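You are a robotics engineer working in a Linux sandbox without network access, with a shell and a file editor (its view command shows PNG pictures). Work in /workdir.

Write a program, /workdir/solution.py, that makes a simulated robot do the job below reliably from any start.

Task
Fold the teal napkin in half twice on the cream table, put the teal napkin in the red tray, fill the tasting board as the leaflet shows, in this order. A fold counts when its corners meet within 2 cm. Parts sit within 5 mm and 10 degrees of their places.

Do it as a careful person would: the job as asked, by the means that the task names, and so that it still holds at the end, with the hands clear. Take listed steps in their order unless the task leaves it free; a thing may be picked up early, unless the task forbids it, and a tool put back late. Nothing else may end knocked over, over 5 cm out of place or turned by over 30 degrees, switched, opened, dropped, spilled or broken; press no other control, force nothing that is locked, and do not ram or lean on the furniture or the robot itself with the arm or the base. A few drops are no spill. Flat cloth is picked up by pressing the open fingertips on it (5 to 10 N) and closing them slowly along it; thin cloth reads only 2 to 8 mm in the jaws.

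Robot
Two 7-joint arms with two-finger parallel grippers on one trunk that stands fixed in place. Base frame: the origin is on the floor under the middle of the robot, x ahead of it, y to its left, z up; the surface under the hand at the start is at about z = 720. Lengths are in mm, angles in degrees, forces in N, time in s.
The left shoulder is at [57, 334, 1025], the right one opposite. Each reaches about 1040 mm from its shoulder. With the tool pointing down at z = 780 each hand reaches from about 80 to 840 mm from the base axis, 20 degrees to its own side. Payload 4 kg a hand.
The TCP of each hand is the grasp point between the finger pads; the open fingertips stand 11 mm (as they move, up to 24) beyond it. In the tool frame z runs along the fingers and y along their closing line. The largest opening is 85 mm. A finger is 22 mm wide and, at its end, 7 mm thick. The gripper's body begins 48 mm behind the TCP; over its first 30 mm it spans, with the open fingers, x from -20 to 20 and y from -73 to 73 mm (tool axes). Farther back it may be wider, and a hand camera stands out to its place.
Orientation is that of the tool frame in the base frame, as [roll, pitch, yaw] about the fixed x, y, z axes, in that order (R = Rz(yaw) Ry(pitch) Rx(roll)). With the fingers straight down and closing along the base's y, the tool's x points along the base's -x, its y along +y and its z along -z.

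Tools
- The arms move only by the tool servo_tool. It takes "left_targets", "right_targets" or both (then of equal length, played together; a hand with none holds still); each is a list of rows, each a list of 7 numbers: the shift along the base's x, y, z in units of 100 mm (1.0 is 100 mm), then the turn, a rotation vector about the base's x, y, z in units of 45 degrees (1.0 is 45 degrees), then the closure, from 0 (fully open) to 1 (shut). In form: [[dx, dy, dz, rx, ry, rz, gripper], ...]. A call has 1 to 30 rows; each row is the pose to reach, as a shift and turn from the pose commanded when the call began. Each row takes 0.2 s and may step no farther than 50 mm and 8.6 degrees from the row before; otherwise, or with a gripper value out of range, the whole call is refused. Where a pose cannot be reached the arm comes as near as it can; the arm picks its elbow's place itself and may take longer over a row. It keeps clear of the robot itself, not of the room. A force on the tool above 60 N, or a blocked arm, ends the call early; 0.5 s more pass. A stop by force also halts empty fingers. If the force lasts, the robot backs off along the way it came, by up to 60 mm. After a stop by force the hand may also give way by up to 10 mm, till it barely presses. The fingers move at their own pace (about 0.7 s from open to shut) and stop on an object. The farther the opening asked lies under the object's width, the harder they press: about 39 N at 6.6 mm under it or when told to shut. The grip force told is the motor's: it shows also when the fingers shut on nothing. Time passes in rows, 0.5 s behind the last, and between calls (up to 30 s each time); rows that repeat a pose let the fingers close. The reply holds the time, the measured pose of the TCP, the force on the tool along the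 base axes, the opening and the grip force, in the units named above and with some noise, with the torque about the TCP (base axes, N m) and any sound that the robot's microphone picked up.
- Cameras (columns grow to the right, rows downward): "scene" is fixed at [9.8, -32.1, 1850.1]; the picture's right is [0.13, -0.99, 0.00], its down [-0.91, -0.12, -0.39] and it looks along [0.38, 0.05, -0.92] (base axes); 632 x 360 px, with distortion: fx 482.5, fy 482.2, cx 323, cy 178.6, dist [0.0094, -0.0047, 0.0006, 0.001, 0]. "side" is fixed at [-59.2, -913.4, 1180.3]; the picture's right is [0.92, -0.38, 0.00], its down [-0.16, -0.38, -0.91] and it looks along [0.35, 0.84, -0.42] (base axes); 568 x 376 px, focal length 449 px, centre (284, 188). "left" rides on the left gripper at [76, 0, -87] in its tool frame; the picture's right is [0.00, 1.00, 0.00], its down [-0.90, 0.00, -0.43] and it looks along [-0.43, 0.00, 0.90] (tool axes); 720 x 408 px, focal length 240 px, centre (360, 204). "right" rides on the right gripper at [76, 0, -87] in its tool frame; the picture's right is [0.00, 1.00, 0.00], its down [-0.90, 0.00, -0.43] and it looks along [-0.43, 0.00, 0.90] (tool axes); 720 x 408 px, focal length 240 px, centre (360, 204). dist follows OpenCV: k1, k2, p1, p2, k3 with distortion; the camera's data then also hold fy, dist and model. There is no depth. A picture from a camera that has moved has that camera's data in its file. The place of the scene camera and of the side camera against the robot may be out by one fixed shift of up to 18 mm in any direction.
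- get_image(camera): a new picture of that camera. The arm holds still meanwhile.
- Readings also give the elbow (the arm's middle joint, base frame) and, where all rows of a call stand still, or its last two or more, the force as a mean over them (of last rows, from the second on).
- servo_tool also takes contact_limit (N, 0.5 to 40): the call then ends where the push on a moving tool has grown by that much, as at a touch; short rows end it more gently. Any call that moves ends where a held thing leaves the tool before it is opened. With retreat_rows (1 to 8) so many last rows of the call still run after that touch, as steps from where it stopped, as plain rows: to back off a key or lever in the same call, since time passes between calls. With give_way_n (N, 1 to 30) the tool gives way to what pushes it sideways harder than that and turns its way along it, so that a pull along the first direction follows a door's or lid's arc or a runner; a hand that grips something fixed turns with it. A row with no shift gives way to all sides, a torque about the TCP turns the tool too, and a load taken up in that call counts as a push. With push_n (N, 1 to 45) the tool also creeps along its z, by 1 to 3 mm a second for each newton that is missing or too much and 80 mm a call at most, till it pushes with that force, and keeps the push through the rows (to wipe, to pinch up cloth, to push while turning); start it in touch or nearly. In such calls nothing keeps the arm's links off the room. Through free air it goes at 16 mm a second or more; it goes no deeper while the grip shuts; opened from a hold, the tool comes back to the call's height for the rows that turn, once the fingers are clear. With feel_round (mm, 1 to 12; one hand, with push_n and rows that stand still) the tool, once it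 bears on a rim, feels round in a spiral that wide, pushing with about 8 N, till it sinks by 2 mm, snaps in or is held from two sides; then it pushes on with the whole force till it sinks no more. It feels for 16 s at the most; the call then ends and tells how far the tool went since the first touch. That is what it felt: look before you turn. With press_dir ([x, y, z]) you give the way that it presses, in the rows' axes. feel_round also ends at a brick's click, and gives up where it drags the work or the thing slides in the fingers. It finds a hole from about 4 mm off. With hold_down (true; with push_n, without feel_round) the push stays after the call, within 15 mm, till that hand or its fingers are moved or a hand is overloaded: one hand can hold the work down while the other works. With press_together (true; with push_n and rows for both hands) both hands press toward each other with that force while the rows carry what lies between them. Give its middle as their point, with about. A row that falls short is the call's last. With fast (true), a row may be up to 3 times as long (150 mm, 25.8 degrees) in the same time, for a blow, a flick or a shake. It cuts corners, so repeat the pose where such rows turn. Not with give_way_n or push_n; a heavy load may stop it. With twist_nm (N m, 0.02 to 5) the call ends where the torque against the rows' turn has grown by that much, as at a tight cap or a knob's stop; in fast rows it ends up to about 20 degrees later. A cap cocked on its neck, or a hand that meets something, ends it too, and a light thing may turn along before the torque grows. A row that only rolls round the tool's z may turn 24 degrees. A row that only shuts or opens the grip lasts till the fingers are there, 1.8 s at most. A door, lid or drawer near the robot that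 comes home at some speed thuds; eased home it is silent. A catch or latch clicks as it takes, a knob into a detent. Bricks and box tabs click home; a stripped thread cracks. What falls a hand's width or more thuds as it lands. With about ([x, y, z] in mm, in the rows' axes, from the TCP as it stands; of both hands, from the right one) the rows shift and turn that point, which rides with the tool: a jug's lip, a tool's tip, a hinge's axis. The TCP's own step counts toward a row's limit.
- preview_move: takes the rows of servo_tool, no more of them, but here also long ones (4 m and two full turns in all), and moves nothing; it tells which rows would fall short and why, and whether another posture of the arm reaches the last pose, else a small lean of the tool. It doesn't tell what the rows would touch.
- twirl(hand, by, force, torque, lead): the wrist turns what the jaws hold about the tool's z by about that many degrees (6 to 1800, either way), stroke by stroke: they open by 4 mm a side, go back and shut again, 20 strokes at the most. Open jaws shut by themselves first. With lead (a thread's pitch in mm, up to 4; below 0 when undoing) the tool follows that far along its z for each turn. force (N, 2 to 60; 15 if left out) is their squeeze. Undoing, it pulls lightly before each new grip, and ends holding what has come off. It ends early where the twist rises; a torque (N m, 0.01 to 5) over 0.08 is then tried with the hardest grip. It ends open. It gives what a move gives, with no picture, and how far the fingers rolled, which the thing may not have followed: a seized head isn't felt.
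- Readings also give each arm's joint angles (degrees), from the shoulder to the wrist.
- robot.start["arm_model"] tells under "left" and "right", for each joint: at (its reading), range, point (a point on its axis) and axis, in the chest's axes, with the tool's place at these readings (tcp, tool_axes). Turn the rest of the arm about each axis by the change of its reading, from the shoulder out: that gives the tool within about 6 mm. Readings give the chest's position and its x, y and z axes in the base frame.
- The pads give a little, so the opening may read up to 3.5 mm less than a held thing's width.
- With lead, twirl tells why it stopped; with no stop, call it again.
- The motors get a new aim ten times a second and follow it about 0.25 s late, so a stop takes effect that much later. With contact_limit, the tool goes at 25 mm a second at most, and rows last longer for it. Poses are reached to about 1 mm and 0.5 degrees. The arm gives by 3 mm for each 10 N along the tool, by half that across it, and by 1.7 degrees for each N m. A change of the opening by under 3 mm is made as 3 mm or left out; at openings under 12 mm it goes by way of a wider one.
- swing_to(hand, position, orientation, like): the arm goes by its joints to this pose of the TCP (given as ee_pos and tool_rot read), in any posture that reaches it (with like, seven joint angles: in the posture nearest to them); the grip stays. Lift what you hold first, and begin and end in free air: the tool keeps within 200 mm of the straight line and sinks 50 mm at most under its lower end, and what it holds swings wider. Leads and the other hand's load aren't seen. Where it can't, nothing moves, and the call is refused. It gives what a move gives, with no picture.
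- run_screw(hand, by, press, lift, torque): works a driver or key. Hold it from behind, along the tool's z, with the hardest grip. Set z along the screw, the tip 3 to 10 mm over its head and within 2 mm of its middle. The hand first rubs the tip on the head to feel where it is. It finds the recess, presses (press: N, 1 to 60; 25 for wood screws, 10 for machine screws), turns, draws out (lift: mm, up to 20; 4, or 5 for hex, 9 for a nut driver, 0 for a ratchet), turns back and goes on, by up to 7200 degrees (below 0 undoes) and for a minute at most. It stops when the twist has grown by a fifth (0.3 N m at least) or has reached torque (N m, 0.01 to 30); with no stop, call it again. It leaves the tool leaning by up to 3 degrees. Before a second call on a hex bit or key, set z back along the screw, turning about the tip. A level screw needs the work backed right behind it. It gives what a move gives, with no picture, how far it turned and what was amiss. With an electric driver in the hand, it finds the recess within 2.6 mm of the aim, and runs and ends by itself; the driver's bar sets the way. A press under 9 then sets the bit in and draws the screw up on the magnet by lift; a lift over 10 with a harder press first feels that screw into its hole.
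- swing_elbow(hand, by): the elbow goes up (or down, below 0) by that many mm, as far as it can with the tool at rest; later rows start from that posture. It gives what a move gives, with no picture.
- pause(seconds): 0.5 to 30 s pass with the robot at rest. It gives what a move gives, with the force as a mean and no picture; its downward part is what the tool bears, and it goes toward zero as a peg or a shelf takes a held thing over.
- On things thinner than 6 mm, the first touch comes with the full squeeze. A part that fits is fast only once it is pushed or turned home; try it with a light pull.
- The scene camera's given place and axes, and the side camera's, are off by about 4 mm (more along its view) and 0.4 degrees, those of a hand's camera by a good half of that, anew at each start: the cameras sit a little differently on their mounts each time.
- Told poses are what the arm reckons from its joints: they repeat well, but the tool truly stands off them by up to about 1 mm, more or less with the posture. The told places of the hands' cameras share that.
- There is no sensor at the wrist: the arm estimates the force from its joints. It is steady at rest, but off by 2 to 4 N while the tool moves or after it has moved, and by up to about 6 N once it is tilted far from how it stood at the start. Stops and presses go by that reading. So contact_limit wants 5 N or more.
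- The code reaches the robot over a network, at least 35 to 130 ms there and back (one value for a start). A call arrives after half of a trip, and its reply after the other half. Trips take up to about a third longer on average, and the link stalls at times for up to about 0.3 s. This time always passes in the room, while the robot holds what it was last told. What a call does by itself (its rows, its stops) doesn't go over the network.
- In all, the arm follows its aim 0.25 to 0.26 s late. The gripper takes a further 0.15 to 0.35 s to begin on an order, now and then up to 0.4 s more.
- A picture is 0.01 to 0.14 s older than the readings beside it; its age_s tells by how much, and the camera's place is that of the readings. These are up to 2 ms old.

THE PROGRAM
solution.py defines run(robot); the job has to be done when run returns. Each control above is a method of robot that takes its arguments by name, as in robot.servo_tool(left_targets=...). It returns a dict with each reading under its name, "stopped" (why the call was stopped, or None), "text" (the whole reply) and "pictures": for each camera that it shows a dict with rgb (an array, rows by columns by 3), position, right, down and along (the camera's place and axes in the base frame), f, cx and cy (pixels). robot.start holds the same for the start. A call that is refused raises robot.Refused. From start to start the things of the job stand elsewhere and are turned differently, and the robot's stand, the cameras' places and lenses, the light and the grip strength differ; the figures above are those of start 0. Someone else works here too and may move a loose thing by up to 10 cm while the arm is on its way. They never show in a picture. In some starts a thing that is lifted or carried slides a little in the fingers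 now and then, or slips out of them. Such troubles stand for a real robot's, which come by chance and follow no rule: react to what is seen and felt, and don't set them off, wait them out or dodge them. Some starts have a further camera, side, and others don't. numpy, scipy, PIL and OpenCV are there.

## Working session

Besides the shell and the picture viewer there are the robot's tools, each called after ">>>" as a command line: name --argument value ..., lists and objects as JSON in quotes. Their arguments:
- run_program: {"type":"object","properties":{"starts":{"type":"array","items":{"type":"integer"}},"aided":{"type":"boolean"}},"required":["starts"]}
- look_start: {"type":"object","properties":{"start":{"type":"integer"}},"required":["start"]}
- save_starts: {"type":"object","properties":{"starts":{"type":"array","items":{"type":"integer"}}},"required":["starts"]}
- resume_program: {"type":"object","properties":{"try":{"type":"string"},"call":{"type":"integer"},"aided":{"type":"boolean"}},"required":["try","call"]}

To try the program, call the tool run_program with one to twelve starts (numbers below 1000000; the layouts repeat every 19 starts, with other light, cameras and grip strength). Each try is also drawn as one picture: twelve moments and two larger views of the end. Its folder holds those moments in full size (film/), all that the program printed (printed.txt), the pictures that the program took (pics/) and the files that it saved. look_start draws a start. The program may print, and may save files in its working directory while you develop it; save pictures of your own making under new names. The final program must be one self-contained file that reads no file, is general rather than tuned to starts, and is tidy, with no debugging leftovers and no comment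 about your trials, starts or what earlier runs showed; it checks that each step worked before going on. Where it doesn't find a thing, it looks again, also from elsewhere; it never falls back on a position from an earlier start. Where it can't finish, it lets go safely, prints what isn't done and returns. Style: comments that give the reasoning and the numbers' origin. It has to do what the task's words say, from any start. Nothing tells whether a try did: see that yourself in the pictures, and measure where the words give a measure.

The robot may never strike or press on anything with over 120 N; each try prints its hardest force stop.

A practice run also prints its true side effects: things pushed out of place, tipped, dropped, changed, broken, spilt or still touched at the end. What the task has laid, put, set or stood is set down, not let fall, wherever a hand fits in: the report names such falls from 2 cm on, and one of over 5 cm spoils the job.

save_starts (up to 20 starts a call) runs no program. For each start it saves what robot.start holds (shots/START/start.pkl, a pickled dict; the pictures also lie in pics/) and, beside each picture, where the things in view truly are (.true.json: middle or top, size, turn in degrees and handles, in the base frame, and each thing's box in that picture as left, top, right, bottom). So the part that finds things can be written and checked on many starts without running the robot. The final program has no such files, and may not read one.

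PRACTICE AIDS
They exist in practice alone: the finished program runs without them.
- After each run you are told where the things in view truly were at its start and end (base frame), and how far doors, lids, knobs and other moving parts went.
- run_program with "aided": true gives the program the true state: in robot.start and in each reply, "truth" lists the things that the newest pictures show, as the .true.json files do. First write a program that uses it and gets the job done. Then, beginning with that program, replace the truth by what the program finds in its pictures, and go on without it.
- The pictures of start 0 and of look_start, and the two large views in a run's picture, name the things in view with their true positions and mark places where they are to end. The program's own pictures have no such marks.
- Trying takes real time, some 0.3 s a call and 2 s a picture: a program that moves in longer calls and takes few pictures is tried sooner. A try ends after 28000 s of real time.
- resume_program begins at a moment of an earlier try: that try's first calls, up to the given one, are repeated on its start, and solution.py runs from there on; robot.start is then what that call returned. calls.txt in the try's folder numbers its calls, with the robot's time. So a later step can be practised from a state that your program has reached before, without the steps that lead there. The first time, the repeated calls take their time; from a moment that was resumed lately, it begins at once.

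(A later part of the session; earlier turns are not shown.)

```bash
cd /workdir; cat src/c_find.py
```

```text
# ------------------------------------------------------------------ models
# A model lists groups of points, in the thing's own axes and from the table up, with the shade that each group shows.
# The sizes were measured in pictures of the parts.

BOARD_TOP, WELL_DEPTH, TASTER_TOP, TASTER_RIM, RACK_TOP, RACK_FLOOR = 20.0, 14.0, 59.0, 35.0, 29.0, 7.0
WELLS = dict(zip(FLAVOURS, [(-8, 88), (-8, 8), (-8, -72)]))
HOLES = {(30, 108): "number", (30, 54): "spoon", (30, -26): "spoon", (30, -106): "spoon"}
# A peg has a round stem and a head of some thickness and width; end and bore are the radii of its lower end and of its
# hole. A wafer is brittle, so it gets a light grip.
Peg = namedtuple("Peg", "length stem thickness width end bore squeeze_to depth")
PEGS = {"number": Peg(88, 9, 9, 28, 3.2, 5.0, 2.0, 14.0), "spoon": Peg(88, 6, 3, 18, 0.0, 3.9, 0.0, 14.0),
        "wafer": Peg(70, 10, 10, 10, 3.2, 5.5, 7.0, 23.0)}
SLOTS = {y: kind for y, kind in zip(range(-120, 121, 40), ["number"] + 3 * ["spoon"] + 3 * ["wafer"])}
SHAPES = {   # footprint, height and rounding
    "table": ((610, 1290), 0, 0), "board": ((96, 245), BOARD_TOP, 0), "rack": ((50, 275), 95, 0),
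    "leaflet": ((193, 420), 265, 0), "tray": ((210, 210), 20, 10), **{name: ((0, 0), TASTER_TOP, 25) for name in FLAVOURS},
}


def lattice(xs, ys, zs):
    return np.array([(x, y, z) for x in xs for y in ys for z in zs], float)


def rings(centres, radii, z, count=8):
    return np.array([at(np.add(centre, r * heading(360 * i / count + 20 * r)), z)
                     for centre in centres for r in radii for i in range(count)])


def frames(size, offsets, z, count=4):
    """Points along a rectangle's edges, moved outwards by each of the offsets."""
    (a, b), along = np.divide(size, 2), np.linspace(-0.8, 0.8, count)
    return np.concatenate([points for d in offsets
                           for points in (lattice((-a - d, a + d), b * along, [z]), lattice(a * along, (-b - d, b + d), [z]))])


def peg_box(kind, place, yaw, foot):
    return Box(place, yaw, (PEGS[kind].thickness, PEGS[kind].width), foot + PEGS[kind].length)


def peg_points(kind, place, foot):
    """Points on a peg that stands at `place` with its foot at that height."""
    across, heights = {"number": ((-11, 11), (62, 72, 85)), "spoon": ((-5, 0, 5), (66, 75, 84)),
                       "wafer": ((-2, 2), (42, 50, 58, 66))}[kind]
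    return lattice([place[0]], np.add(place[1], across), np.add(foot, heights))


def model(name, slots=()):
    size = SHAPES[name][0]
    if name == "table":
        def near(insets):
            return lattice(np.subtract(insets, size[0] / 2), np.linspace(-600, 600, 21), [0])
        return [("edge", near((-1, 1))), ("not edge", near((5, 10, 25))), ("vanilla", near((3, 10, 25))),
                ("edge", frames(size, (-6, 0, 6), 0, 16)), ("not edge", frames(size, (-20,), 0, 12))]
    if name == "board":
        return [("wood", frames(size, (-1.5, -4, -12), BOARD_TOP)), ("not wood", frames(size, (2, 7, 16), BOARD_TOP))]
    if name == "tray":
        return [("red", frames((228, 228), (-1.5, -4, -12, -40), 20, 8)), ("not red", frames((228, 228), (1.5, 4, 12), 20, 8))]
    if name == "leaflet":
        def face(ys):
            return np.array([(193 * (t - 0.5), y, 265 * t) for t in np.linspace(0.02, 0.5, 10) for y in ys])
        return [("edge", face((-212, -208))), ("white", face((-204, -200))), ("not edge", face((-202,))),
                ("edge", lattice((-98, -95), np.linspace(-200, 200, 20), [0]))]
    if name == "rack":
        pegs = [(kind, np.concatenate([peg_points(kind, (0, y), RACK_FLOOR) for y in slots if slots[y] == kind]))
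                for kind in sorted(set(slots.values()))]
        rim = np.arange(-130, 131, 20)
        return pegs + [("white", lattice((-22, -14, 14, 22), rim, [RACK_TOP])), ("not white", lattice((-40,), rim, [0])),
                       ("not white", np.concatenate([rings([(0, y) for y in SLOTS], [1.5], RACK_TOP, 3)]))]
    return [("dark", rings([(0, 0)], (1.5, 3.5), TASTER_TOP, 4)), (name, rings([(0, 0)], (10, 14), TASTER_TOP - 5)),
            ("edge", rings([(0, 0)], (24,), 33, 16)), ("not edge", rings([(0, 0)], (12,), TASTER_TOP - 5))]


def rate(views, groups, centres, yaw):
    """How well a model fits the views at each centre (x, y and maybe a height): the geometric mean of its groups' fits."""
    if len(centres) > 20000:   # OpenCV samples fewer than 2^15 rows at a time
        return np.concatenate([rate(views, groups, part, yaw) for part in np.array_split(centres, 2)])
    rating = np.ones(len(centres))
    for shade, points in groups:
        turned = np.column_stack([Box((0, 0), yaw, (0, 0), 0).place(points[:, :2]), TABLE + points[:, 2]])
        places = np.column_stack([centres, np.zeros(len(centres))])[:, None, :3] + turned
        fit, seen = sum(view.sample(places, np.dstack([view.shade(shade), view.shows(shade)])).sum(1) for view in views).T
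        rating *= fit / np.maximum(seen, 0.4 * len(points)) + 0.01   # a group that is mostly hidden proves little
    return rating ** (1 / len(groups))


def match(views, room, name, centre, reach, yaw=0.0, turn=0.0):
    """The best placing of a thing within `reach` (along x and y) of a centre and `turn` of a yaw, and its rating."""
    groups, (size, height, radius) = model(name, room.slots), SHAPES[name]
    step, reach = (12.0 if name in ("board", "tray") else 4.0), np.ones(2) * reach
    swing = np.degrees(step / max(norm(size) / 2, 1))
    while True:
        xs, ys = (step * np.arange(-n, n + 1) for n in np.ceil(reach / step))
        centres, allowed = at(centre, 0) + lattice(xs, ys, [0]), 1
        if name in FLAVOURS:   # the leaflet has pictures of tasters, and the rack has dark spots
            places = centres[:, :2]
            allowed = np.min([room.things["leaflet"].distance(places), room.things["rack"].distance(places), -room.table.distance(places)], axis=0) > 12
            centres[:, 2] = room.floor(places)
        yaws = yaw + swing * np.arange(-np.ceil(turn / swing), np.ceil(turn / swing) + 1)
        ratings = np.array([rate(views, groups, centres, angle) for angle in yaws]) * allowed
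        i, j = np.unravel_index(np.argmax(ratings), ratings.shape)
        centre, yaw = centres[j], yaws[i]
        if step < 0.6:
            return Box(centre, yaw, size, centre[2] + height, radius), float(ratings[i, j])
        reach, turn, step, swing = np.full(2, 1.3 * step), 1.3 * swing * (turn > 0), step / 3, swing / 3


def tipped_taster(views, name, place, reach):
    """A taster in any position, found by a narrowing random search: the middle of its rim, its axis, and their rating."""
    # Rings on its surface: height over the rim, radius, and the angle by which they face towards its top.
    band = {"vanilla": "yellow band", "strawberry": "red", "chocolate": "chocolate"}[name]
    groups = [("cup", [(-32, 20, -6), (-21, 21, -6), (0, 24.3, 0), (1.5, 23.5, 70)]), (band, [(-15, 21.5, -6), (-7, 22.3, -15)]),
              (name, [(8, 20, 15), (16, 16, 35), (22, 10, 60)]), ("dark", [(24, 2.5, 70)])]
    rng, around = np.random.default_rng(0), np.array([heading(angle) for angle in range(0, 360, 30)])

    def ratings(middles, axes):
        first = np.cross(axes, [0.6, 0.8, 0])
        first /= np.linalg.norm(first, axis=1, keepdims=True)
        out, along = (around @ np.stack([first, np.cross(axes, first)], 1))[:, None], axes[:, None, None]
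        rating = np.ones(len(axes))
        for shade, profile in groups:
            height, radius, slope = np.array(profile, float).T[:, :, None, None]
            points = (middles[:, None, None] + height * along + radius * out).reshape(len(axes), -1, 3)
            normals = (np.cos(np.radians(slope)) * out + np.sin(np.radians(slope)) * along).reshape(points.shape)
            fit, seen = 0.0, 0.0
            for view in views:
                sight = view.position - middles
                facing = np.clip(4 * np.einsum("ijk,ik->ij", normals, sight / np.linalg.norm(sight, axis=1, keepdims=True)), 0, 1)
                fit, seen = fit + (facing * view.sample(points, view.shade(shade))).sum(1), seen + facing.sum(1)
            rating *= fit / (seen + 1.5) + (0.6 if shade == "dark" else 0.01)   # the hole in its top may be out of sight
        return rating ** (1 / len(groups))

    middles = at(place, TABLE + 42) + rng.uniform(-1, 1, (30000, 3)) * [reach, reach, 22]
    axes = rng.normal(size=middles.shape)
    for spread in (7, 6, 5, 4, 3, 2, 1.5, 1, 0):
        axes = np.column_stack([axes[:, :2], np.abs(axes[:, 2])]) / np.linalg.norm(axes, axis=1, keepdims=True)
        rating = ratings(middles, axes) * (np.abs(middles[:, 2] - TABLE - 42) < 22)
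        best = np.argsort(-rating)[:int(10 * spread ** 2) + 1].repeat(40)
        middles, axes = (values[best] + rng.normal(size=(len(best), 3)) * spread * scale for values, scale in ((middles, 1), (axes, 0.04)))
    return middles[0], axes[0], rating.max()


class Stray:
    """A dropped peg, in any position: a model of balls is fitted to the patches of its colour in several views."""

    def __init__(self, views, kind, alike, warm, place, reach):
        """`alike` are the boxes of things that have its colour too, `warm` those that come near to yellow."""
        self.kind, self.views, self.found = kind, views, False
        self.gaps, self.doubts = zip(*(self.outside(view, alike, warm) for view in views))
        across = np.arange(-reach, reach, 4.0)
        grid = np.stack(np.meshgrid(place[0] + across, place[1] + across, TABLE + np.arange(2, 110, 4.0), indexing="ij"), -1)
        # A place may be part of the peg if two views show its colour there, and at most one shows something else.
        shown, denied = np.sum(self.misses(grid, self.gaps) < 1, axis=0), np.sum(self.misses(grid, self.doubts) > 4, axis=0)
        weights = (shown >= 2) * (denied <= 1) * 0.15 ** denied * shown ** 2
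        labels = ndimage.label(ndimage.binary_dilation(weights > 0))[0]
        sizes, fits = np.bincount(labels.ravel(), weights.ravel()), []
        for label in np.argsort(-sizes)[:min(3, np.sum(sizes > 40))]:
            cloud, weight = grid[labels == label], weights[labels == label]
            middle, way = np.average(cloud, axis=0, weights=weight), np.linalg.eigh(np.cov(cloud[:, :2].T, aweights=weight))[1][:, 1]
            patches = [self.patch(view, gap, cloud[weight > 0.3 * weight.max()]) for view, gap in zip(views, self.gaps)]
            starts = [Rotation.from_euler("yz", [tilt, bearing(way) + half], degrees=True) for tilt in (90, 60) for half in (0, 180)]
            starts += [Rotation.from_euler("z", yaw, degrees=True) for yaw in (0, 60, 120)]
            fits += [self.fit(middle, start, patches) for start in starts]
        if fits:
            self.misfit, self.middle, turn = min(fits, key=lambda fit: fit[0])
            _, self.across, self.axis = turn.as_matrix().T   # along the head's width, and from the foot to the head
            self.found = self.misfit < 2.4

    def outside(self, view, alike, warm):
        """How many pixels each pixel lies outside the peg's colour (below 0: inside); then the same, with what may
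        hide the peg counted as nearly of its colour."""
        def distance(mask):
            return ndimage.gaussian_filter(ndimage.distance_transform_edt(~mask) - ndimage.distance_transform_edt(mask) + mask - 0.5, 0.7)

        def disc(width):
            return cv2.getStructuringElement(cv2.MORPH_ELLIPSE, (width, width))

        mask = view.teal > 0.22
        if self.kind != "spoon":
            red, green, blue = np.moveaxis(view.tint, -1, 0)
            plain = ~np.any([view.covered_by(box) for box in warm], axis=0)   # before the table, a faint warmth will do
            mask = ((view.yellow > 0.18) | (red - green > 0.6) | plain & (red - blue > 0.33)) & (red > -1)
            # Speckles of the board's grain go; the wafer's stripes and the numeral are filled in.
            mask = cv2.morphologyEx(cv2.morphologyEx(np.uint8(mask), cv2.MORPH_OPEN, disc(3)), cv2.MORPH_CLOSE, disc(13)) > 0
        hidden = np.any([view.clear == 0] + [view.covered_by(box) for box in alike], axis=0)
        hidden |= cv2.dilate(cv2.erode(np.uint8(mask & ~hidden), disc(45)), disc(85)) > 0   # no peg is that broad
        hidden[[0, -1]] = hidden[:, [0, -1]] = True
        gap = distance(mask & ~hidden)
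        return gap, 0.85 * distance(mask | hidden) + 0.15 * np.minimum(gap, 10)

    def misses(self, points, gaps):
        """By how many millimetres the points lie outside the colour, for each view."""
        return np.array([ndimage.map_coordinates(gap, np.moveaxis(view.pixels(points), -1, 0)[::-1], order=1, mode="nearest")
                         * view.pixel_size(points) for view, gap in zip(self.views, gaps)])

    @staticmethod
    def patch(view, gap, cloud):
        """Some 40 pixels of the coloured patches that a cloud of points falls on."""
        labels = ndimage.label(gap < 0)[0]
        hit = ndimage.map_coordinates(labels, view.pixels(cloud).T[::-1], order=0)
        pixels = np.argwhere(np.isin(labels, hit[hit > 0]))[:, ::-1]
        return np.random.default_rng(0).permutation(pixels)[:40]

    def fit(self, middle, start, patches):
        """Fits the model from a first guess of its middle and turn; gives the misfit, the middle and the turn."""
        peg = PEGS[self.kind]
        stem = lattice([0], [0], np.linspace(-1, 1, 18) * (peg.length - peg.stem) / 2)
        head = lattice([0], np.array([-1, 1]) * (peg.width - peg.thickness) / 2, peg.length / 2 - np.array([5, 12, 19]))
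        balls, radii = np.concatenate([stem, head]), np.repeat([peg.stem / 2, peg.thickness / 2], [len(stem), len(head)])

        def placed(change):
            return middle + change[:3], Rotation.from_rotvec(change[3:] / 40) * start

        def errors(change):
            """How far the balls stick out of the colour or into the table, and how far the patches lie off the balls."""
            centre, turn = placed(change)
            points = centre + turn.apply(balls)
            uncovered = [np.min(np.linalg.norm(pixels[:, None] - view.pixels(points), axis=-1) * view.pixel_size(points) - radii, axis=1)
                         for view, pixels in zip(self.views, patches)]
            return np.maximum(np.concatenate([*(self.misses(points, self.doubts) + radii), TABLE + radii - points[:, 2], *uncovered]), 0)

        change = np.zeros(6)
        for scale in (10, 2):   # at last what misses by much counts as something else
            change = optimize.least_squares(errors, change, loss="cauchy", f_scale=scale, max_nfev=25).x
        # It must not hide where nothing is known, so the two views that show it best are also judged by its colour alone.
        centre, turn = placed(change)
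        shown = np.sort(np.clip(self.misses(centre + turn.apply(balls), self.gaps) + radii, 0, 6).mean(1))[:2].mean()
        return np.minimum(errors(change), 8).mean() + 0.3 * shown, centre, turn

    def point(self, length):
        """The place on its axis that is so far from its foot."""
        return self.middle + (length - PEGS[self.kind].length / 2) * self.axis


class Scout:
    """Finds things with the hands' cameras and keeps the room up to date."""

    SURE = {"table": 0.5, "leaflet": 0.4, "board": 0.7, "tray": 0.7, "rack": 0.65, **dict.fromkeys(FLAVOURS, 0.5)}
    TURN = {"board": 20, "rack": 20, "tray": 45}

    def __init__(self, job):
        self.job, self.arms, self.room = job, job.arms, job.room

    def spot(self, name, views, centre, reach, turn=None):
        """Notes where a thing is if the views show it within reach of a centre; tells whether they do."""
        room = self.room
        box, rating = match(views, room, name, centre, reach, room.things[name].yaw if name in room.things else 0.0,
                            self.TURN.get(name, 0) if turn is None else turn)
        dbg.found(name, box, rating)  #D
        if rating > self.SURE[name]:
            room.things[name] = box
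        return rating > self.SURE[name]

    def search(self, name, centre=None):
        """Looks for a thing round the place where it should be: from two sides, then from higher up and farther."""
        hand = "right" if name == "tray" else "left"
        centre = self.room.things[name].centre if centre is None else centre
        self.job.park(OTHER[hand])
        for height, yaw, aside, reach in ((340, 180, 50, 130), (450, 90, 120, 250), (450, 180, 140, 380)):
            yaw = yaw if hand == "left" else -yaw
            # The picture is wide but not tall, so the two views lie one behind the other.
            views = [self.job.view(hand, centre + side * aside * heading(yaw), height, yaw) for side in (1, -1)]
            if self.spot(name, views, centre, reach):
                return
        raise GiveUp(f"the {name} is not to be seen")

    def confirm(self, name, view):
        """Finds a thing more exactly in a close view, which also shows whether someone has moved it."""
        box = self.room.things[name]
        if not self.spot(name, [view], box.centre, 8, min(self.TURN.get(name, 0), 2)):
            raise Setback(f"the {name} was not where it had been")
        return self.room.things[name]

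    def views_round(self, place, height):
        """Three views of a place from different sides, which together tell heights."""
        return [self.job.view("left", place + height * np.array(aside), height, 180) for aside in ((0.15, 0.45), (0.15, -0.45), (-0.12, 0))]

    def stray(self, kind, place, placed):
        """Finds a peg that was dropped near a place; `placed` lists the kinds and boxes of those that are in the board."""
        room, height = self.room, 290
        alike = [box.grown(6) for other, box in room.rack_pegs() + placed if (other == "spoon") == (kind == "spoon")]
        alike += [room.things["tray"]] + room.leaflet_steps() + [room.things["vanilla"].grown(-3)] * (kind != "spoon")
        warm = [room.things[name].grown(4) for name in ("board",) + FLAVOURS]
        for attempt in range(5):
            stray = Stray(self.views_round(place, height), kind, alike, warm, place, 0.55 * height)
            dbg.stray(stray, height)  #D
            if not stray.found:
                height = 440 + 30 * attempt
            elif height < 300 and norm(stray.middle[:2] - place) < 70:
                return stray
            else:
                place, height = stray.middle[:2], 290
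        raise GiveUp(f"the dropped {kind} is not to be seen")

    def survey(self):
        """Finds everything; gives the middle of the napkin. The first views are from above the tallest things."""
        arms, room, views = self.arms, self.room, {hand: [] for hand in HANDS}
        self.job.straighten("left")
        for left, right in ((330, -400), (130, -230)):
            self.job.go({"left": Pose([400, left, 1050], 90), "right": Pose([450, right, 1050], -90)}, step=45)
            for hand in HANDS:
                views[hand].append(arms.picture(hand))
        everywhere = views["left"] + views["right"]
        room.table, rating = match(everywhere, room, "table", (580, -75), 180)
        dbg.found("table", room.table, rating)  #D
        if rating < self.SURE["table"]:
            raise GiveUp("the table is not to be seen")
        for name, hand, local, reach in (("leaflet", "left", (190, 380), (50, 120)), ("board", "left", (-100, 300), (170, 250)),
                                         ("rack", "left", (40, 300), (130, 200)), ("tray", "right", (0, -300), (200, 250))):
            if not self.spot(name, views[hand], room.table.place(local), reach):
                self.search(name, room.table.place(local))
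        self.job.retry(lambda: self.calibrate("right", "tray", 400), lambda: self.search("tray"))
        self.job.retry(lambda: self.calibrate("left", "board", 215), lambda: self.search("board"))
        behind = room.things["board"].place((140, -20))
        close = [self.job.view("left", behind + [0, y], 400, 180) for y in (120, -120)]
        for name in FLAVOURS:
            if not self.spot(name, close, behind, (230, 380)):
                self.search(name, behind)
        return max((Outline(view, room) for view in everywhere + close), key=lambda outline: outline.area * (1 + outline.whole))

    def holes(self, view):
        """For each of the board's small holes that a view shows: its place on the board, and where it is seen."""
        board = self.room.things["board"]
        seen = [(local, view.hole(at(board.place(local), TABLE + BOARD_TOP), PEGS[kind].bore)) for local, kind in HOLES.items()]
        return [(local, place) for local, place in seen if place is not None]

    def calibrate(self, hand, name, height):
        """Finds how far a camera sits off its told place: that error turns with the hand, while a thing stays put."""
        yaws = (25, 205) if hand == "left" else (-90, -270)
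        seen = []
        for yaw in yaws:
            view = self.job.view(hand, self.room.things[name].centre, height, yaw)
            box = self.confirm(name, view)
            marks = self.holes(view) if name == "board" else [((0, 0), at(box.centre, TABLE + box.height))]
            seen += [(view, local, place) for local, place in marks]
        # The unknowns are the thing's shift and turn, and the camera's shift; a slight pull to 0 settles what is not seen.
        rows, errors = [0.05 * np.eye(6)], [np.zeros(6)]
        for view, local, place in seen:
            ray, arm = place - view.position, box.place(local) - box.centre
            moves = view.axes[:, :2] - np.outer(view.axes[:, 2], ray[:2] / ray[2])
            rows.append(np.column_stack([np.eye(2), perp(arm) / 100, -moves.T]))
            errors.append(place[:2] - box.place(local))
        fit = np.linalg.lstsq(np.concatenate(rows), np.concatenate(errors), rcond=None)[0]
        box.centre, box.yaw = box.centre + fit[:2], box.yaw + np.degrees(fit[2] / 100)
        self.arms.lens[hand] += fit[3:]
        dbg.log('lens', hand, fit[3:].round(1), len(seen), np.abs(np.concatenate(rows) @ fit - np.concatenate(errors))[6:].max().round(1)); dbg.found(name, box, 9)  #D
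```

```bash
cd /workdir; cat src/g_parts.py; cat src/h_run.py
```

```text
# ----------------------------------------------------------- tasting board

class Parts:
    """Moves the tasters and pegs with the left hand."""

    TASTER_GRIP = 43.0   # TCP above a taster's foot: the pads then hold its rim and stay clear of the board

    def __init__(self, job, scout):
        self.job, self.arms, self.room, self.scout = job, job.arms, job.room, scout
        self.origin = None  # the pose in which the held part was taken
        self.taken = None   # a pose in which it is upright
        self.foot = None    # its lower end, in the tool's axes
        self.left_at = None   # where a part last left the fingers
        self.slot = None    # the rack's slot of a peg that has been taken, until that peg is in the board
        self.seated = {}    # what is in the board, with its place in the board's axes

    # ---- handling

    def foot_place(self):
        pose = self.arms.pose("left")
        return pose.p + pose.axes @ self.foot

    def with_foot_at(self, point, turn):
        pose = self.taken.turned(turn)
        return pose.but(p=point - pose.axes @ self.foot)

    def roomiest(self, poses, without):
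        """Of some poses, the nearest one that has room enough."""
        def merit(pose):
            # A leaning hand is best off with the arm half stretched.
            turn, strain = abs(pose.yaw - self.arms.yaw["left"]), abs(norm(self.arms.extension("left", pose)) - 520)
            cost = 0.02 * turn + (0.05 + 0.0005 * strain) * norm(pose.lean) + norm(self.arms.overreach("left", pose))
            return min(self.room.hand_gap(pose, without), 12) - cost - max(self.arms.wrist_bend("left", pose) - 108, 0)
        return max(poses, key=merit)

    def yaws(self, place):
        return self.arms.middle_yaw("left", place) + np.arange(-140, 141, 10)

    def unload(self):
        if self.job.loads.pop("left", None):
            self.left_at = self.foot_place()[:2]

    def holds(self):
        """Empty jaws either reach their opening without force, or are shut."""
        if self.arms.squeeze("left") < 1.2 or self.arms.width("left") < 1.5:
            self.unload()
        return "left" in self.job.loads

    def carry(self, goal, without=()):
        self.job.travel("left", goal, without)
        if not self.holds():
            raise Setback("the part slipped from the fingers")

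    def grasp(self, pose, foot, width, opening, radius, lying=False):
        """Goes down round a part, shuts the jaws to `opening`, and lifts the part clear of its hole.

        `radius` is the room that the part needs. Round one that is lying, the fingertips go down until they touch.
        """
        self.job.go({"left": pose.shifted(32 * UP)}, step=30)
        if lying:
            self.arms.move({"left": pose}, step=4, contact_limit=9)
            pose = self.arms.pose("left")
        else:
            self.job.go({"left": pose}, step=5, contact_limit=10)
        self.job.go({"left": pose.but(opening=opening)}, rest=3)
        self.origin = self.taken = self.arms.pose("left")
        self.foot = self.taken.axes.T @ (foot - self.taken.p) * [1, 0, 1]   # the jaws have centred it
        dbg.part('gripped', self)  #D
        if self.arms.width("left") < width + 3:
            self.job.loads["left"] = (norm(self.foot) - 0.8 * radius, radius)
        if not self.holds():
            raise Setback("the fingers missed the part")
        self.job.go({"left": self.taken.shifted(28 * UP)}, step=10)

    def release(self, opening, away=UP):
        """Lets go, draws back, and gives the picture from there."""
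        now = self.arms.pose("left").but(opening=opening)
        self.unload()
        self.arms.move({"left": now}, rest=3)
        self.arms.move({"left": [now.shifted(15 * away), now.shifted(55 * away)]}, step=16)
        dbg.part('released')  #D
        return self.arms.picture("left")

    def lower(self, mouth, turn, depth, force=7):
        """Lowers the part at a place until it bears or is that deep; gives how far below the place its foot has come."""
        above = self.with_foot_at(mouth + 6 * UP, turn)
        self.job.go({"left": above}, step=16)
        self.job.go({"left": above})   # a second go takes out what the first fell short by
        dbg.part('above', self, mouth)  #D
        self.arms.move({"left": above.shifted(-(depth + 6) * UP)}, step=2.5, contact_limit=force)
        dbg.part('lowered', self, mouth)  #D
        if not self.holds():
            raise Setback("the part slipped from the fingers")
        return mouth[2] - self.foot_place()[2]

    def feel_in(self, mouth):
        """Feels round for the hole that the part has missed; gives the same as `lower`."""
        self.arms.play({"left": [self.arms.pose("left")] * 3}, push_n=8, press_dir=[0, 0, -1], feel_round=4)
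        dbg.part('felt', self, mouth); dbg.log(self.arms.reply['text'][:200])  #D
        return mouth[2] - self.foot_place()[2]

    def bare_places(self, without=()):
        """Places on the table round the board, and how far each is from the nearest thing or edge."""
        places = self.room.things["board"].place(lattice(np.arange(-90, 270, 10), np.arange(-200, 210, 10), [0])[:, :2])
        return places, np.minimum(self.room.gap(places, without), -self.room.table.distance(places))

    # ---- board

    def board_place(self, local, height=BOARD_TOP):
        return at(self.room.things["board"].place(local), TABLE + height)

    def find_board(self):
        """Finds the board anew; what is in it has moved with it."""
        self.scout.search("board")
        board = self.room.things["board"]
        view = self.job.view("left", board.centre, 250 + self.job.loads.get("left", (0,))[0] / 2, 180)
        seen = [(local, place[:2]) for local, place in self.scout.holes(view) if local not in self.seated.values()]
        if seen:
            board.centre = board.centre + np.median([place - board.place(local) for local, place in seen], axis=0)
        for name, local in self.seated.items():
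            self.room.things[name].centre = board.place(local)
        dbg.found('board', board, len(seen))  #D

    # ---- tasters

    def taster_foot(self, name):
        """Finds the taster that the hand hovers over by the hole in its top."""
        view = self.arms.picture("left")
        box = self.scout.confirm(name, view)
        top = view.hole(at(box.centre, TABLE + box.height), PEGS["wafer"].bore, 8)
        if top is None:
            raise Setback(f"the {name} taster's top is not to be seen")
        box.centre = top[:2]
        return top - TASTER_TOP * UP

    def take_taster(self, name):
        def grip(foot, yaw):
            return self.job.leaning("left", foot + self.TASTER_GRIP * UP, 0, yaw, 70.0, level=True)

        if self.holds():
            return
        box, self.left_at = self.room.things[name], None
        foot = at(box.centre, TABLE + box.height - TASTER_TOP)
        pose = self.roomiest([grip(foot, yaw) for yaw in self.yaws(foot)], [name])
        self.job.travel("left", pose.shifted(85 * UP))
        foot = self.taster_foot(name)
        dbg.aim(name + ' taster', foot)  #D
        self.grasp(grip(foot, pose.yaw), foot, 49.5, 45.0, 28)

    def over(self, name, foot, height):
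        """Carries the held taster to above a place, turned so that the jaws have room to open; gives that turn."""
        poses = [self.with_foot_at(foot, yaw - self.taken.yaw).but(opening=62.0) for yaw in self.yaws(foot)]
        turn = self.roomiest(poses, [name]).yaw - self.taken.yaw
        self.carry(self.with_foot_at(foot + height * UP, turn), [name])
        return turn

    def stand(self, name, area=None):
        """Stands the held taster on the nearest free place, well away from an area if one is given."""
        places, free = self.bare_places([name])
        merit = np.minimum(free, 62) - 0.01 * np.linalg.norm(places - self.foot_place()[:2], axis=1)
        foot = at(places[np.argmax(merit + (np.minimum(area.distance(places) - 130, 0) if area else 0))], TABLE)
        self.lower(foot, self.over(name, foot, 25), 12)
        box = self.room.things[name]
        box.centre, box.height = foot[:2], TASTER_TOP
        self.release(64.0)

    def set_upright(self, name):
        """If a taster has tipped, takes it by its rim, the hand leaning by half as much, and stands it on the table."""
        box = self.room.things[name]
        place, self.left_at = box.centre if self.left_at is None else self.left_at, None
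        rim, axis, rating = tipped_taster(self.scout.views_round(place, 270), name, place, 110)
        box.centre, tilt = rim[:2] if rating > 0.58 else place, np.degrees(np.arccos(axis[2]))
        dbg.tipped(name, rim, axis, rating)  #D
        if rating < 0.58 or tilt < 15:
            return

        def merit(pose):
            return min(self.room.hand_gap(pose, [name, "board"]), 10) + min(self.leeway(pose), 0) - 0.1 * abs(norm(pose.lean) - tilt / 2)

        # Beyond 58 degrees the gripper's body would come too near to the table.
        poses = [Pose(rim, self.arms.allowed_yaw("left", rim, bearing(axis) + half), -lean * unit(axis[:2]), 68.0)
                 for half in (0, 180) for lean in np.linspace(max(tilt - 58, 0), min(tilt, 58), 7)]
        pose = max((pose.shifted((TASTER_RIM - self.TASTER_GRIP) * pose.axes[:, 2]) for pose in poses), key=merit)
        self.job.travel("left", pose.shifted(70 * UP), [name])
        self.grasp(pose, rim - TASTER_RIM * axis, 49.5, 45.0, 45, lying=True)
        self.taken = self.aligned(axis, UP)
        self.job.lift("left")
        self.stand(name)

    def clear_away(self, area):
        """Moves the tasters that are near an area of the table to free places on the left."""
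        def set_aside(name):
            self.take_taster(name)
            self.stand(name, area)

        for name in sorted(FLAVOURS, key=lambda name: -self.room.things[name].centre[1]):
            if area.distance(self.room.things[name].centre) < 78:
                self.job.park("right")
                self.job.retry(lambda: set_aside(name), lambda: self.recover(name))

    def seat_taster(self, name):
        self.take_taster(name)
        mouth = self.board_place(WELLS[name])
        turn = self.over(name, mouth - 10 * UP, 30)
        # The taster hides its well, but the board's edges show whether that is still in its place.
        board = self.room.things["board"]
        rating = rate([self.arms.picture("left")], model("board"), board.centre[None], board.yaw)[0]
        dbg.log('  board there %.2f' % rating)  #D
        if rating < 0.2:
            raise Setback("the board was not where it had been")
        depth = self.lower(mouth, turn, WELL_DEPTH + 10)
        if depth < 6:
            depth = self.feel_in(mouth)
        if depth < 6:
            self.job.lift("left")
            self.stand(name)
            raise Setback(f"the {name} taster would not go into its well")
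        box = self.room.things[name]
        box.centre, box.height = mouth[:2], BOARD_TOP - WELL_DEPTH + TASTER_TOP
        top = self.release(62.0).hole(at(mouth, TABLE + box.height), PEGS["wafer"].bore)
        dbg.log('  top', None if top is None else (top - mouth).round(1))  #D
        if top is None:
            raise Setback(f"the {name} taster does not sit in its well")
        self.seated[name] = WELLS[name]

    # ---- pegs

    def take_peg(self, kind):
        """Takes the peg of that kind that is nearest to the hand's camera, with the jaws on its flat faces."""
        if self.holds():
            return
        if self.slot is not None:
            return self.retrieve(kind)
        peg, slot = PEGS[kind], min((y for y, other in self.room.slots.items() if other == kind), default=None)
        if slot is None:
            raise GiveUp(f"no {kind} is left in the rack")

        def grip():
            rack = self.room.things["rack"]
            foot = at(rack.place((0, slot)), TABLE + RACK_FLOOR)
            return self.job.leaning("left", foot + (peg.length - 4) * UP, 0, rack.yaw + 90, 28.0, level=True), foot

        self.job.travel("left", self.job.in_reach("left", grip()[0].shifted(110 * UP)))
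        self.scout.confirm("rack", self.arms.picture("left"))
        dbg.aim(kind, grip()[1])  #D
        try:
            self.grasp(*grip(), peg.thickness, peg.squeeze_to, 15)
        finally:
            if "left" in self.job.loads:
                self.slot = slot
                del self.room.slots[slot]

    def find_foot(self, kind, mouth, turn):
        """Holds the peg over bare table near a place, and measures where its end is, at the height taken for it."""
        places, free = self.bare_places()
        background = places[np.argmax(np.minimum(free, 45) - 0.02 * np.linalg.norm(places - mouth[:2] - [100, 0], axis=1))]
        pose = self.with_foot_at(at(background, max(mouth[2] + 35, TABLE + 80)), turn)
        foot = pose.p + pose.axes @ self.foot
        sight = foot - pose.p - pose.axes @ HAND_CAMERA
        self.carry(pose.shifted(at(sight[:2] * (foot[2] - TABLE) / sight[2], 0)))
        foot = self.arms.picture("left").peg_end(self.foot_place(), PEGS[kind].end)
        if foot is None:
            raise Setback(f"the {kind}'s end is not to be seen")
        dbg.part('foot %s w %.1f' % ((foot - self.foot_place())[:2].round(1), dbg.band), self)  #D
        pose = self.arms.pose("left")
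        self.foot = pose.axes.T @ (foot - pose.p)

    def insert(self, kind, name, local, height):
        """Takes a peg and sets it into the hole at that place of the board and that height."""
        peg, board, mouth = PEGS[kind], self.room.things["board"], self.board_place(local, height)
        self.take_peg(kind)
        turn = board.yaw + 90 - self.taken.yaw
        for attempt in range(3):
            self.find_foot(kind, mouth, turn)
            self.carry(self.with_foot_at(mouth + 35 * UP, turn))
            found = self.arms.picture("left").hole(mouth, peg.bore)
            dbg.log('  hole', None if found is None else (found - mouth).round(1), round(dbg.contrast, 2))  #D
            if found is None:
                raise Setback(f"the hole for the {kind} is not to be seen")
            # A wafer would break if it were driven home, so it is let go just short of the bottom.
            depth = self.lower(found, turn, peg.depth - 3, 5) if kind == "wafer" else self.lower(found, turn, peg.depth + 10)
            if depth < 6 and attempt:
                depth = self.feel_in(found)
            if depth >= 6:
                break
            # It has touched beside the hole, which tells its true length below the fingers.
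            self.foot = self.foot + self.arms.pose("left").axes.T @ (min(depth, 0) * UP)
        else:
            raise Setback(f"the {kind} would not go into its hole")
        view, foot = self.release(24.0), height - peg.depth
        # A peg may lean in its hole, which moves its upper part by some millimetres.
        leans = found[:2] + lattice(range(-8, 9, 2), range(-8, 9, 4), [0])[:, :2]
        rating = rate([view], [(kind, peg_points(kind, (0, 0), foot))], leans, board.yaw).max()
        dbg.log('  stands %.2f' % rating)  #D
        if rating < 0.3:
            raise Setback(f"the {kind} does not stand in its hole")
        self.room.things[name], self.seated[name] = peg_box(kind, found, board.yaw, foot), local

    # ---- dropped pegs

    def retrieve(self, kind):
        """Gets a dropped peg back into the hand, held as if it came from the rack.

        One that is lying has to be turned by 90 degrees: it is taken with the hand leaning 45 degrees towards its foot,
        and stood in the rack with the hand leaning as far the other way. That needs room, so it may be laid out first.
        """
        placed = [(name.split()[0], self.room.things[name]) for name in self.seated if name not in FLAVOURS]
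        try:
            for _ in range(5):
                stray = self.scout.stray(kind, self.left_at, placed)
                if stray.axis[2] > 0.7:
                    # The fit puts a standing peg some 3 mm too high, and does not tell a slight lean well.
                    return self.take_by_head(kind, stray.point(-3), stray.axis if stray.axis[2] < 0.98 else UP, bearing(stray.across))
                slant = self.slant_grip(kind, stray.point(0), stray.axis)
                on_table = max(stray.point(0)[2], stray.point(PEGS[kind].length)[2]) < TABLE + 15
                if on_table and min(self.room.hand_gap(slant) - 8, self.leeway(slant)) > 0:
                    foot, across = self.stand_in_rack(stray, slant)
                    return self.take_by_head(kind, foot, UP, across)
                self.lay_out(stray)
            raise Setback(f"the dropped {kind} could not be stood up")
        except Setback:
            self.put_back()
            raise

    def aligned(self, axis, target):
        """The pose in which the peg that was taken lying along `axis` lies along `target` instead."""
        return Pose.of(self.origin.p, rotation(axis, target) @ self.origin.axes, self.origin.yaw, self.origin.opening)

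    def take_by_head(self, kind, foot, axis, across):
        """Takes a peg that stands along `axis`, with the width of its head along the bearing `across`."""
        peg = PEGS[kind]
        head, lean = foot + (peg.length - 4) * axis, -unit(axis[:2]) * np.degrees(np.arccos(axis[2]))
        yaws = [yaw for yaw in self.yaws(head) if peg.width == peg.thickness or abs(wrap(yaw - across, 180)) < 22]
        poses = [self.job.leaning("left", head, 0, yaw, 34.0, level=True) for yaw in yaws]
        pose = self.roomiest([pose.but(lean=pose.lean + lean) for pose in poses], ["rack"])
        self.job.travel("left", pose.shifted(60 * UP))
        dbg.aim(kind, foot + peg.length / 2 * axis)  #D
        self.grasp(pose, foot, peg.thickness, peg.squeeze_to, 15)
        self.taken = self.aligned(axis, UP)

    def stem_grip(self, kind, point, yaw, lean):
        """The pose with the fingertips round a point of the stem, or on the table; it leans about the closing line."""
        opening = PEGS[kind].stem + 18
        tips = at(point, max(point[2] - 7, TABLE - 1.5) + 11 * np.sin(np.radians(abs(lean))))
        pose = Pose(tips, self.arms.allowed_yaw("left", point, yaw), lean * heading(yaw), opening)
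        return pose.shifted(-tip_reach(opening) * pose.axes[:, 2])

    def slant_grip(self, kind, foot, axis):
        return self.stem_grip(kind, at(foot + 37 * axis, TABLE), bearing(axis), -45)

    def leeway(self, pose):
        """The degrees that are left to the last joint; far below 0 if a pose, or one above it, is out of reach."""
        reached = all(self.arms.reaches("left", pose.shifted(rise * UP)) for rise in (0, 60))
        return 150 - abs(pose.yaw - self.arms.middle_yaw("left", pose.p)) - 200 * (not reached)

    def take_by_stem(self, stray, pose, foot):
        peg = PEGS[stray.kind]
        self.job.travel("left", pose.shifted(70 * UP), ["rack"])
        dbg.aim(stray.kind, stray.middle)  #D
        self.grasp(pose, foot, peg.stem, peg.squeeze_to, 60, lying=True)

    def lay_out(self, stray):
        """Lays a peg on open table, turned so that the leaning hand gets at it."""
        def merit(pose):
            gripping = pose.shifted(6 * UP)   # it need only just reach round the stem
            room = min(self.room.hand_gap(gripping, ["rack", "board"]), 10) + 2 * min(self.room.hand_gap(gripping, ["rack"]), 0)
            return room - 0.15 * norm(pose.lean) - 0.03 * norm(pose.p - stray.middle) + min(self.leeway(pose), 0)

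        def laid(place, angle):
            foot = at(place - 40 * heading(angle), TABLE + 8)
            return foot, self.arms.allowed_yaw("left", place, self.taken.yaw + angle - bearing(level)) - self.taken.yaw

        def ease(place, angle):
            foot, turn = laid(place, angle)
            poses = self.with_foot_at(foot, turn), self.slant_grip(stray.kind, foot, at(heading(angle), 0))
            return min(min(self.room.hand_gap(pose), self.leeway(pose), 45) - 0.05 * abs(norm(self.arms.extension("left", pose)) - 500)
                       for pose in poses)

        pose = max((self.stem_grip(stray.kind, stray.point(length), bearing(stray.axis) + half + skew, lean)
                    for length in (10, 22, 34, 46) for half in (0, 180) for skew in (0, -12, 12) for lean in range(-36, 37, 12)), key=merit)
        dbg.log('  lay_out merit %.1f' % merit(pose), pose.lean.round())  #D
        self.take_by_stem(stray, pose, stray.point(0))
        # The jaws have turned it square to their closing line.
        level = heading(self.origin.yaw) * np.sign(heading(self.origin.yaw) @ stray.axis[:2])
        self.taken = self.aligned(at(level * norm(stray.axis[:2]), stray.axis[2]), at(level, 0))
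        self.job.lift("left")
        places = self.room.table.place(lattice(np.arange(-220, 180, 40), np.arange(-160, 600, 40), [0])[:, :2])
        places = places[(places[:, 0] > 320) & (places[:, 1] > -80)]   # elsewhere the leaning arm would meet the robot
        free = np.minimum(self.room.gap(places), -self.room.table.distance(places))
        places = places[free >= min(70, np.percentile(free, 90))]
        place, angle = max(((place, angle) for place in places for angle in range(0, 360, 30)), key=lambda choice: ease(*choice))
        dbg.log('  lay_out ease %.1f' % ease(place, angle), place, angle); dbg.ang = angle  #D
        foot, turn = laid(place, angle)
        self.carry(self.with_foot_at(foot + 25 * UP, turn))
        self.lower(foot, turn, 12, 5)
        self.release(30.0)
        self.left_at = place

    def stand_in_rack(self, stray, pose):
        """Stands a lying peg in its old slot; gives its foot and the bearing of its head's width there."""
        peg = PEGS[stray.kind]
        view = self.job.view("left", self.room.things["rack"].place((0, self.slot)), 230, 90)
        rack = self.scout.confirm("rack", view)
        mouth = view.hole(at(rack.place((0, self.slot)), TABLE + RACK_TOP), peg.bore)
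        dbg.log('  slot', mouth)  #D
        if mouth is None:
            raise Setback("the rack's hole is not to be seen")
        self.take_by_stem(stray, pose, at(stray.point(0), TABLE + peg.stem / 2))
        self.taken = self.aligned(at(heading(self.origin.yaw), 0), UP)
        # The hand comes in slantwise from the rack's front, where its camera passes the other pegs.
        turns = [yaw - self.taken.yaw for yaw in self.yaws(mouth) if abs(wrap(yaw - rack.yaw)) < 62]
        turn = self.roomiest([self.with_foot_at(mouth - 16 * UP, turn) for turn in turns], ["rack"]).yaw - self.taken.yaw
        self.job.lift("left")
        self.carry(self.with_foot_at(mouth + 40 * UP, turn))
        # Only the corners of the pads hold it, so it would turn in them if it were rubbed about; it taps instead.
        for offset in rings([(0, 0)], [0], 0, 1).tolist() + rings([(0, 0)], [2.0, 3.8], 0, 6).tolist():
            if self.lower(mouth + offset, turn, 17, 5) > 9:
                self.release(24.0, -self.arms.pose("left").axes[:, 2])
                return at(mouth, TABLE + RACK_FLOOR), self.arms.yaw["left"] + 90
        self.job.lift("left")
        raise Setback(f"the {stray.kind} would not go into the rack")

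    # ---- all

    def recover(self, source):
        """Gets the hand clear, and finds the part's source again if it was lost."""
        holding = self.holds()
        dbg.part('LOST' if not holding else 'recover')  #D
        self.job.lift("left")
        if not holding:
            if source in FLAVOURS:
                self.set_upright(source)
            self.scout.search(source)

    def put_back(self):
        """Sets a part that could not be placed down where it was taken."""
        if self.holds():
            self.job.lift("left")
            self.carry(self.origin.shifted(45 * UP))
            self.arms.move({"left": self.origin}, step=3, contact_limit=6)
            self.release(self.arms.width("left") + 15)
        elif self.arms.pose("left").p[2] < TABLE + 90:
            self.job.lift("left")

    def fill(self):
        """Goes through the leaflet's steps in their order; gives what was left undone."""
        def into_board(local, kind):
            name = f"{kind} in hole {list(HOLES).index(local) + 1}"
            return name, "rack", partial(self.insert, kind, name, local, BOARD_TOP)

        def wafer(flavour):
            if flavour not in self.seated:
                raise GiveUp("its taster is not in the board")
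            self.insert("wafer", "wafer in " + flavour, WELLS[flavour], self.room.things[flavour].height)

        def recover(source):
            self.recover(source)
            self.find_board()

        pegs, undone = [into_board(local, kind) for local, kind in HOLES.items()], []
        steps = pegs[:1] + [(name + " taster", name, partial(self.seat_taster, name)) for name in FLAVOURS]
        steps += [("wafer in " + name, "rack", partial(wafer, name)) for name in FLAVOURS] + pegs[1:]
        self.job.park("right")
        for name, source, action in steps:
            self.slot = None
            dbg.log('STEP', name, self.arms.reply['clock']); dbg.limit(dbg.cap2)  #D
            try:
                self.job.retry(action, partial(recover, source), 4)
            except GiveUp as why:
                undone.append(f"{name}: {why}")
                dbg.log('GIVEUP', undone[-1])  #D
                self.put_back()
        return undone


# --------------------------------------------------------------------- job

def run(robot):
    job = Job(Arms(robot), Room())
    scout = Scout(job)
    tray, parts, undone = Tray(job, scout), Parts(job, scout), []

    def attempt(what, action):
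        try:
            action()
            dbg.log('DONE', what, job.arms.reply['clock'], dbg.now())  #D
            return True
        except GiveUp as why:
            undone.append(f"{what}: {why}")
            dbg.log('GIVEUP', undone[-1])  #D
            return False

    def make_room():
        napkin.centre = scout.survey().centre
        napkin.choose_spot()
        tray.clear_away(napkin.work_area(), napkin.centre)

    def set_tasters_aside():
        try:
            parts.clear_away(napkin.spot)
        finally:
            parts.put_back()

    napkin = Napkin(job, tray, None)
    if attempt("the whole job", make_room):
        if dbg.var('napkin', 1):  #D
         attempt("clearing the table", set_tasters_aside)
         if attempt("folding the napkin", napkin.fold_twice):
            attempt("putting the napkin in the tray", lambda: job.retry(napkin.into_tray, lambda: job.lift("right")))
        attempt("putting the tray back", lambda: tray.put_back(napkin.centre))
        if dbg.var('board', 1):  #D
         attempt("filling the board", lambda: undone.extend(parts.fill()))
        for hand in HANDS:
            attempt(f"clearing the {hand} hand", lambda: job.park(hand))
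    dbg.truth('END', 'scene')  #D
    print("Not done: " + "; ".join(undone) if undone else "The job is done.")
```

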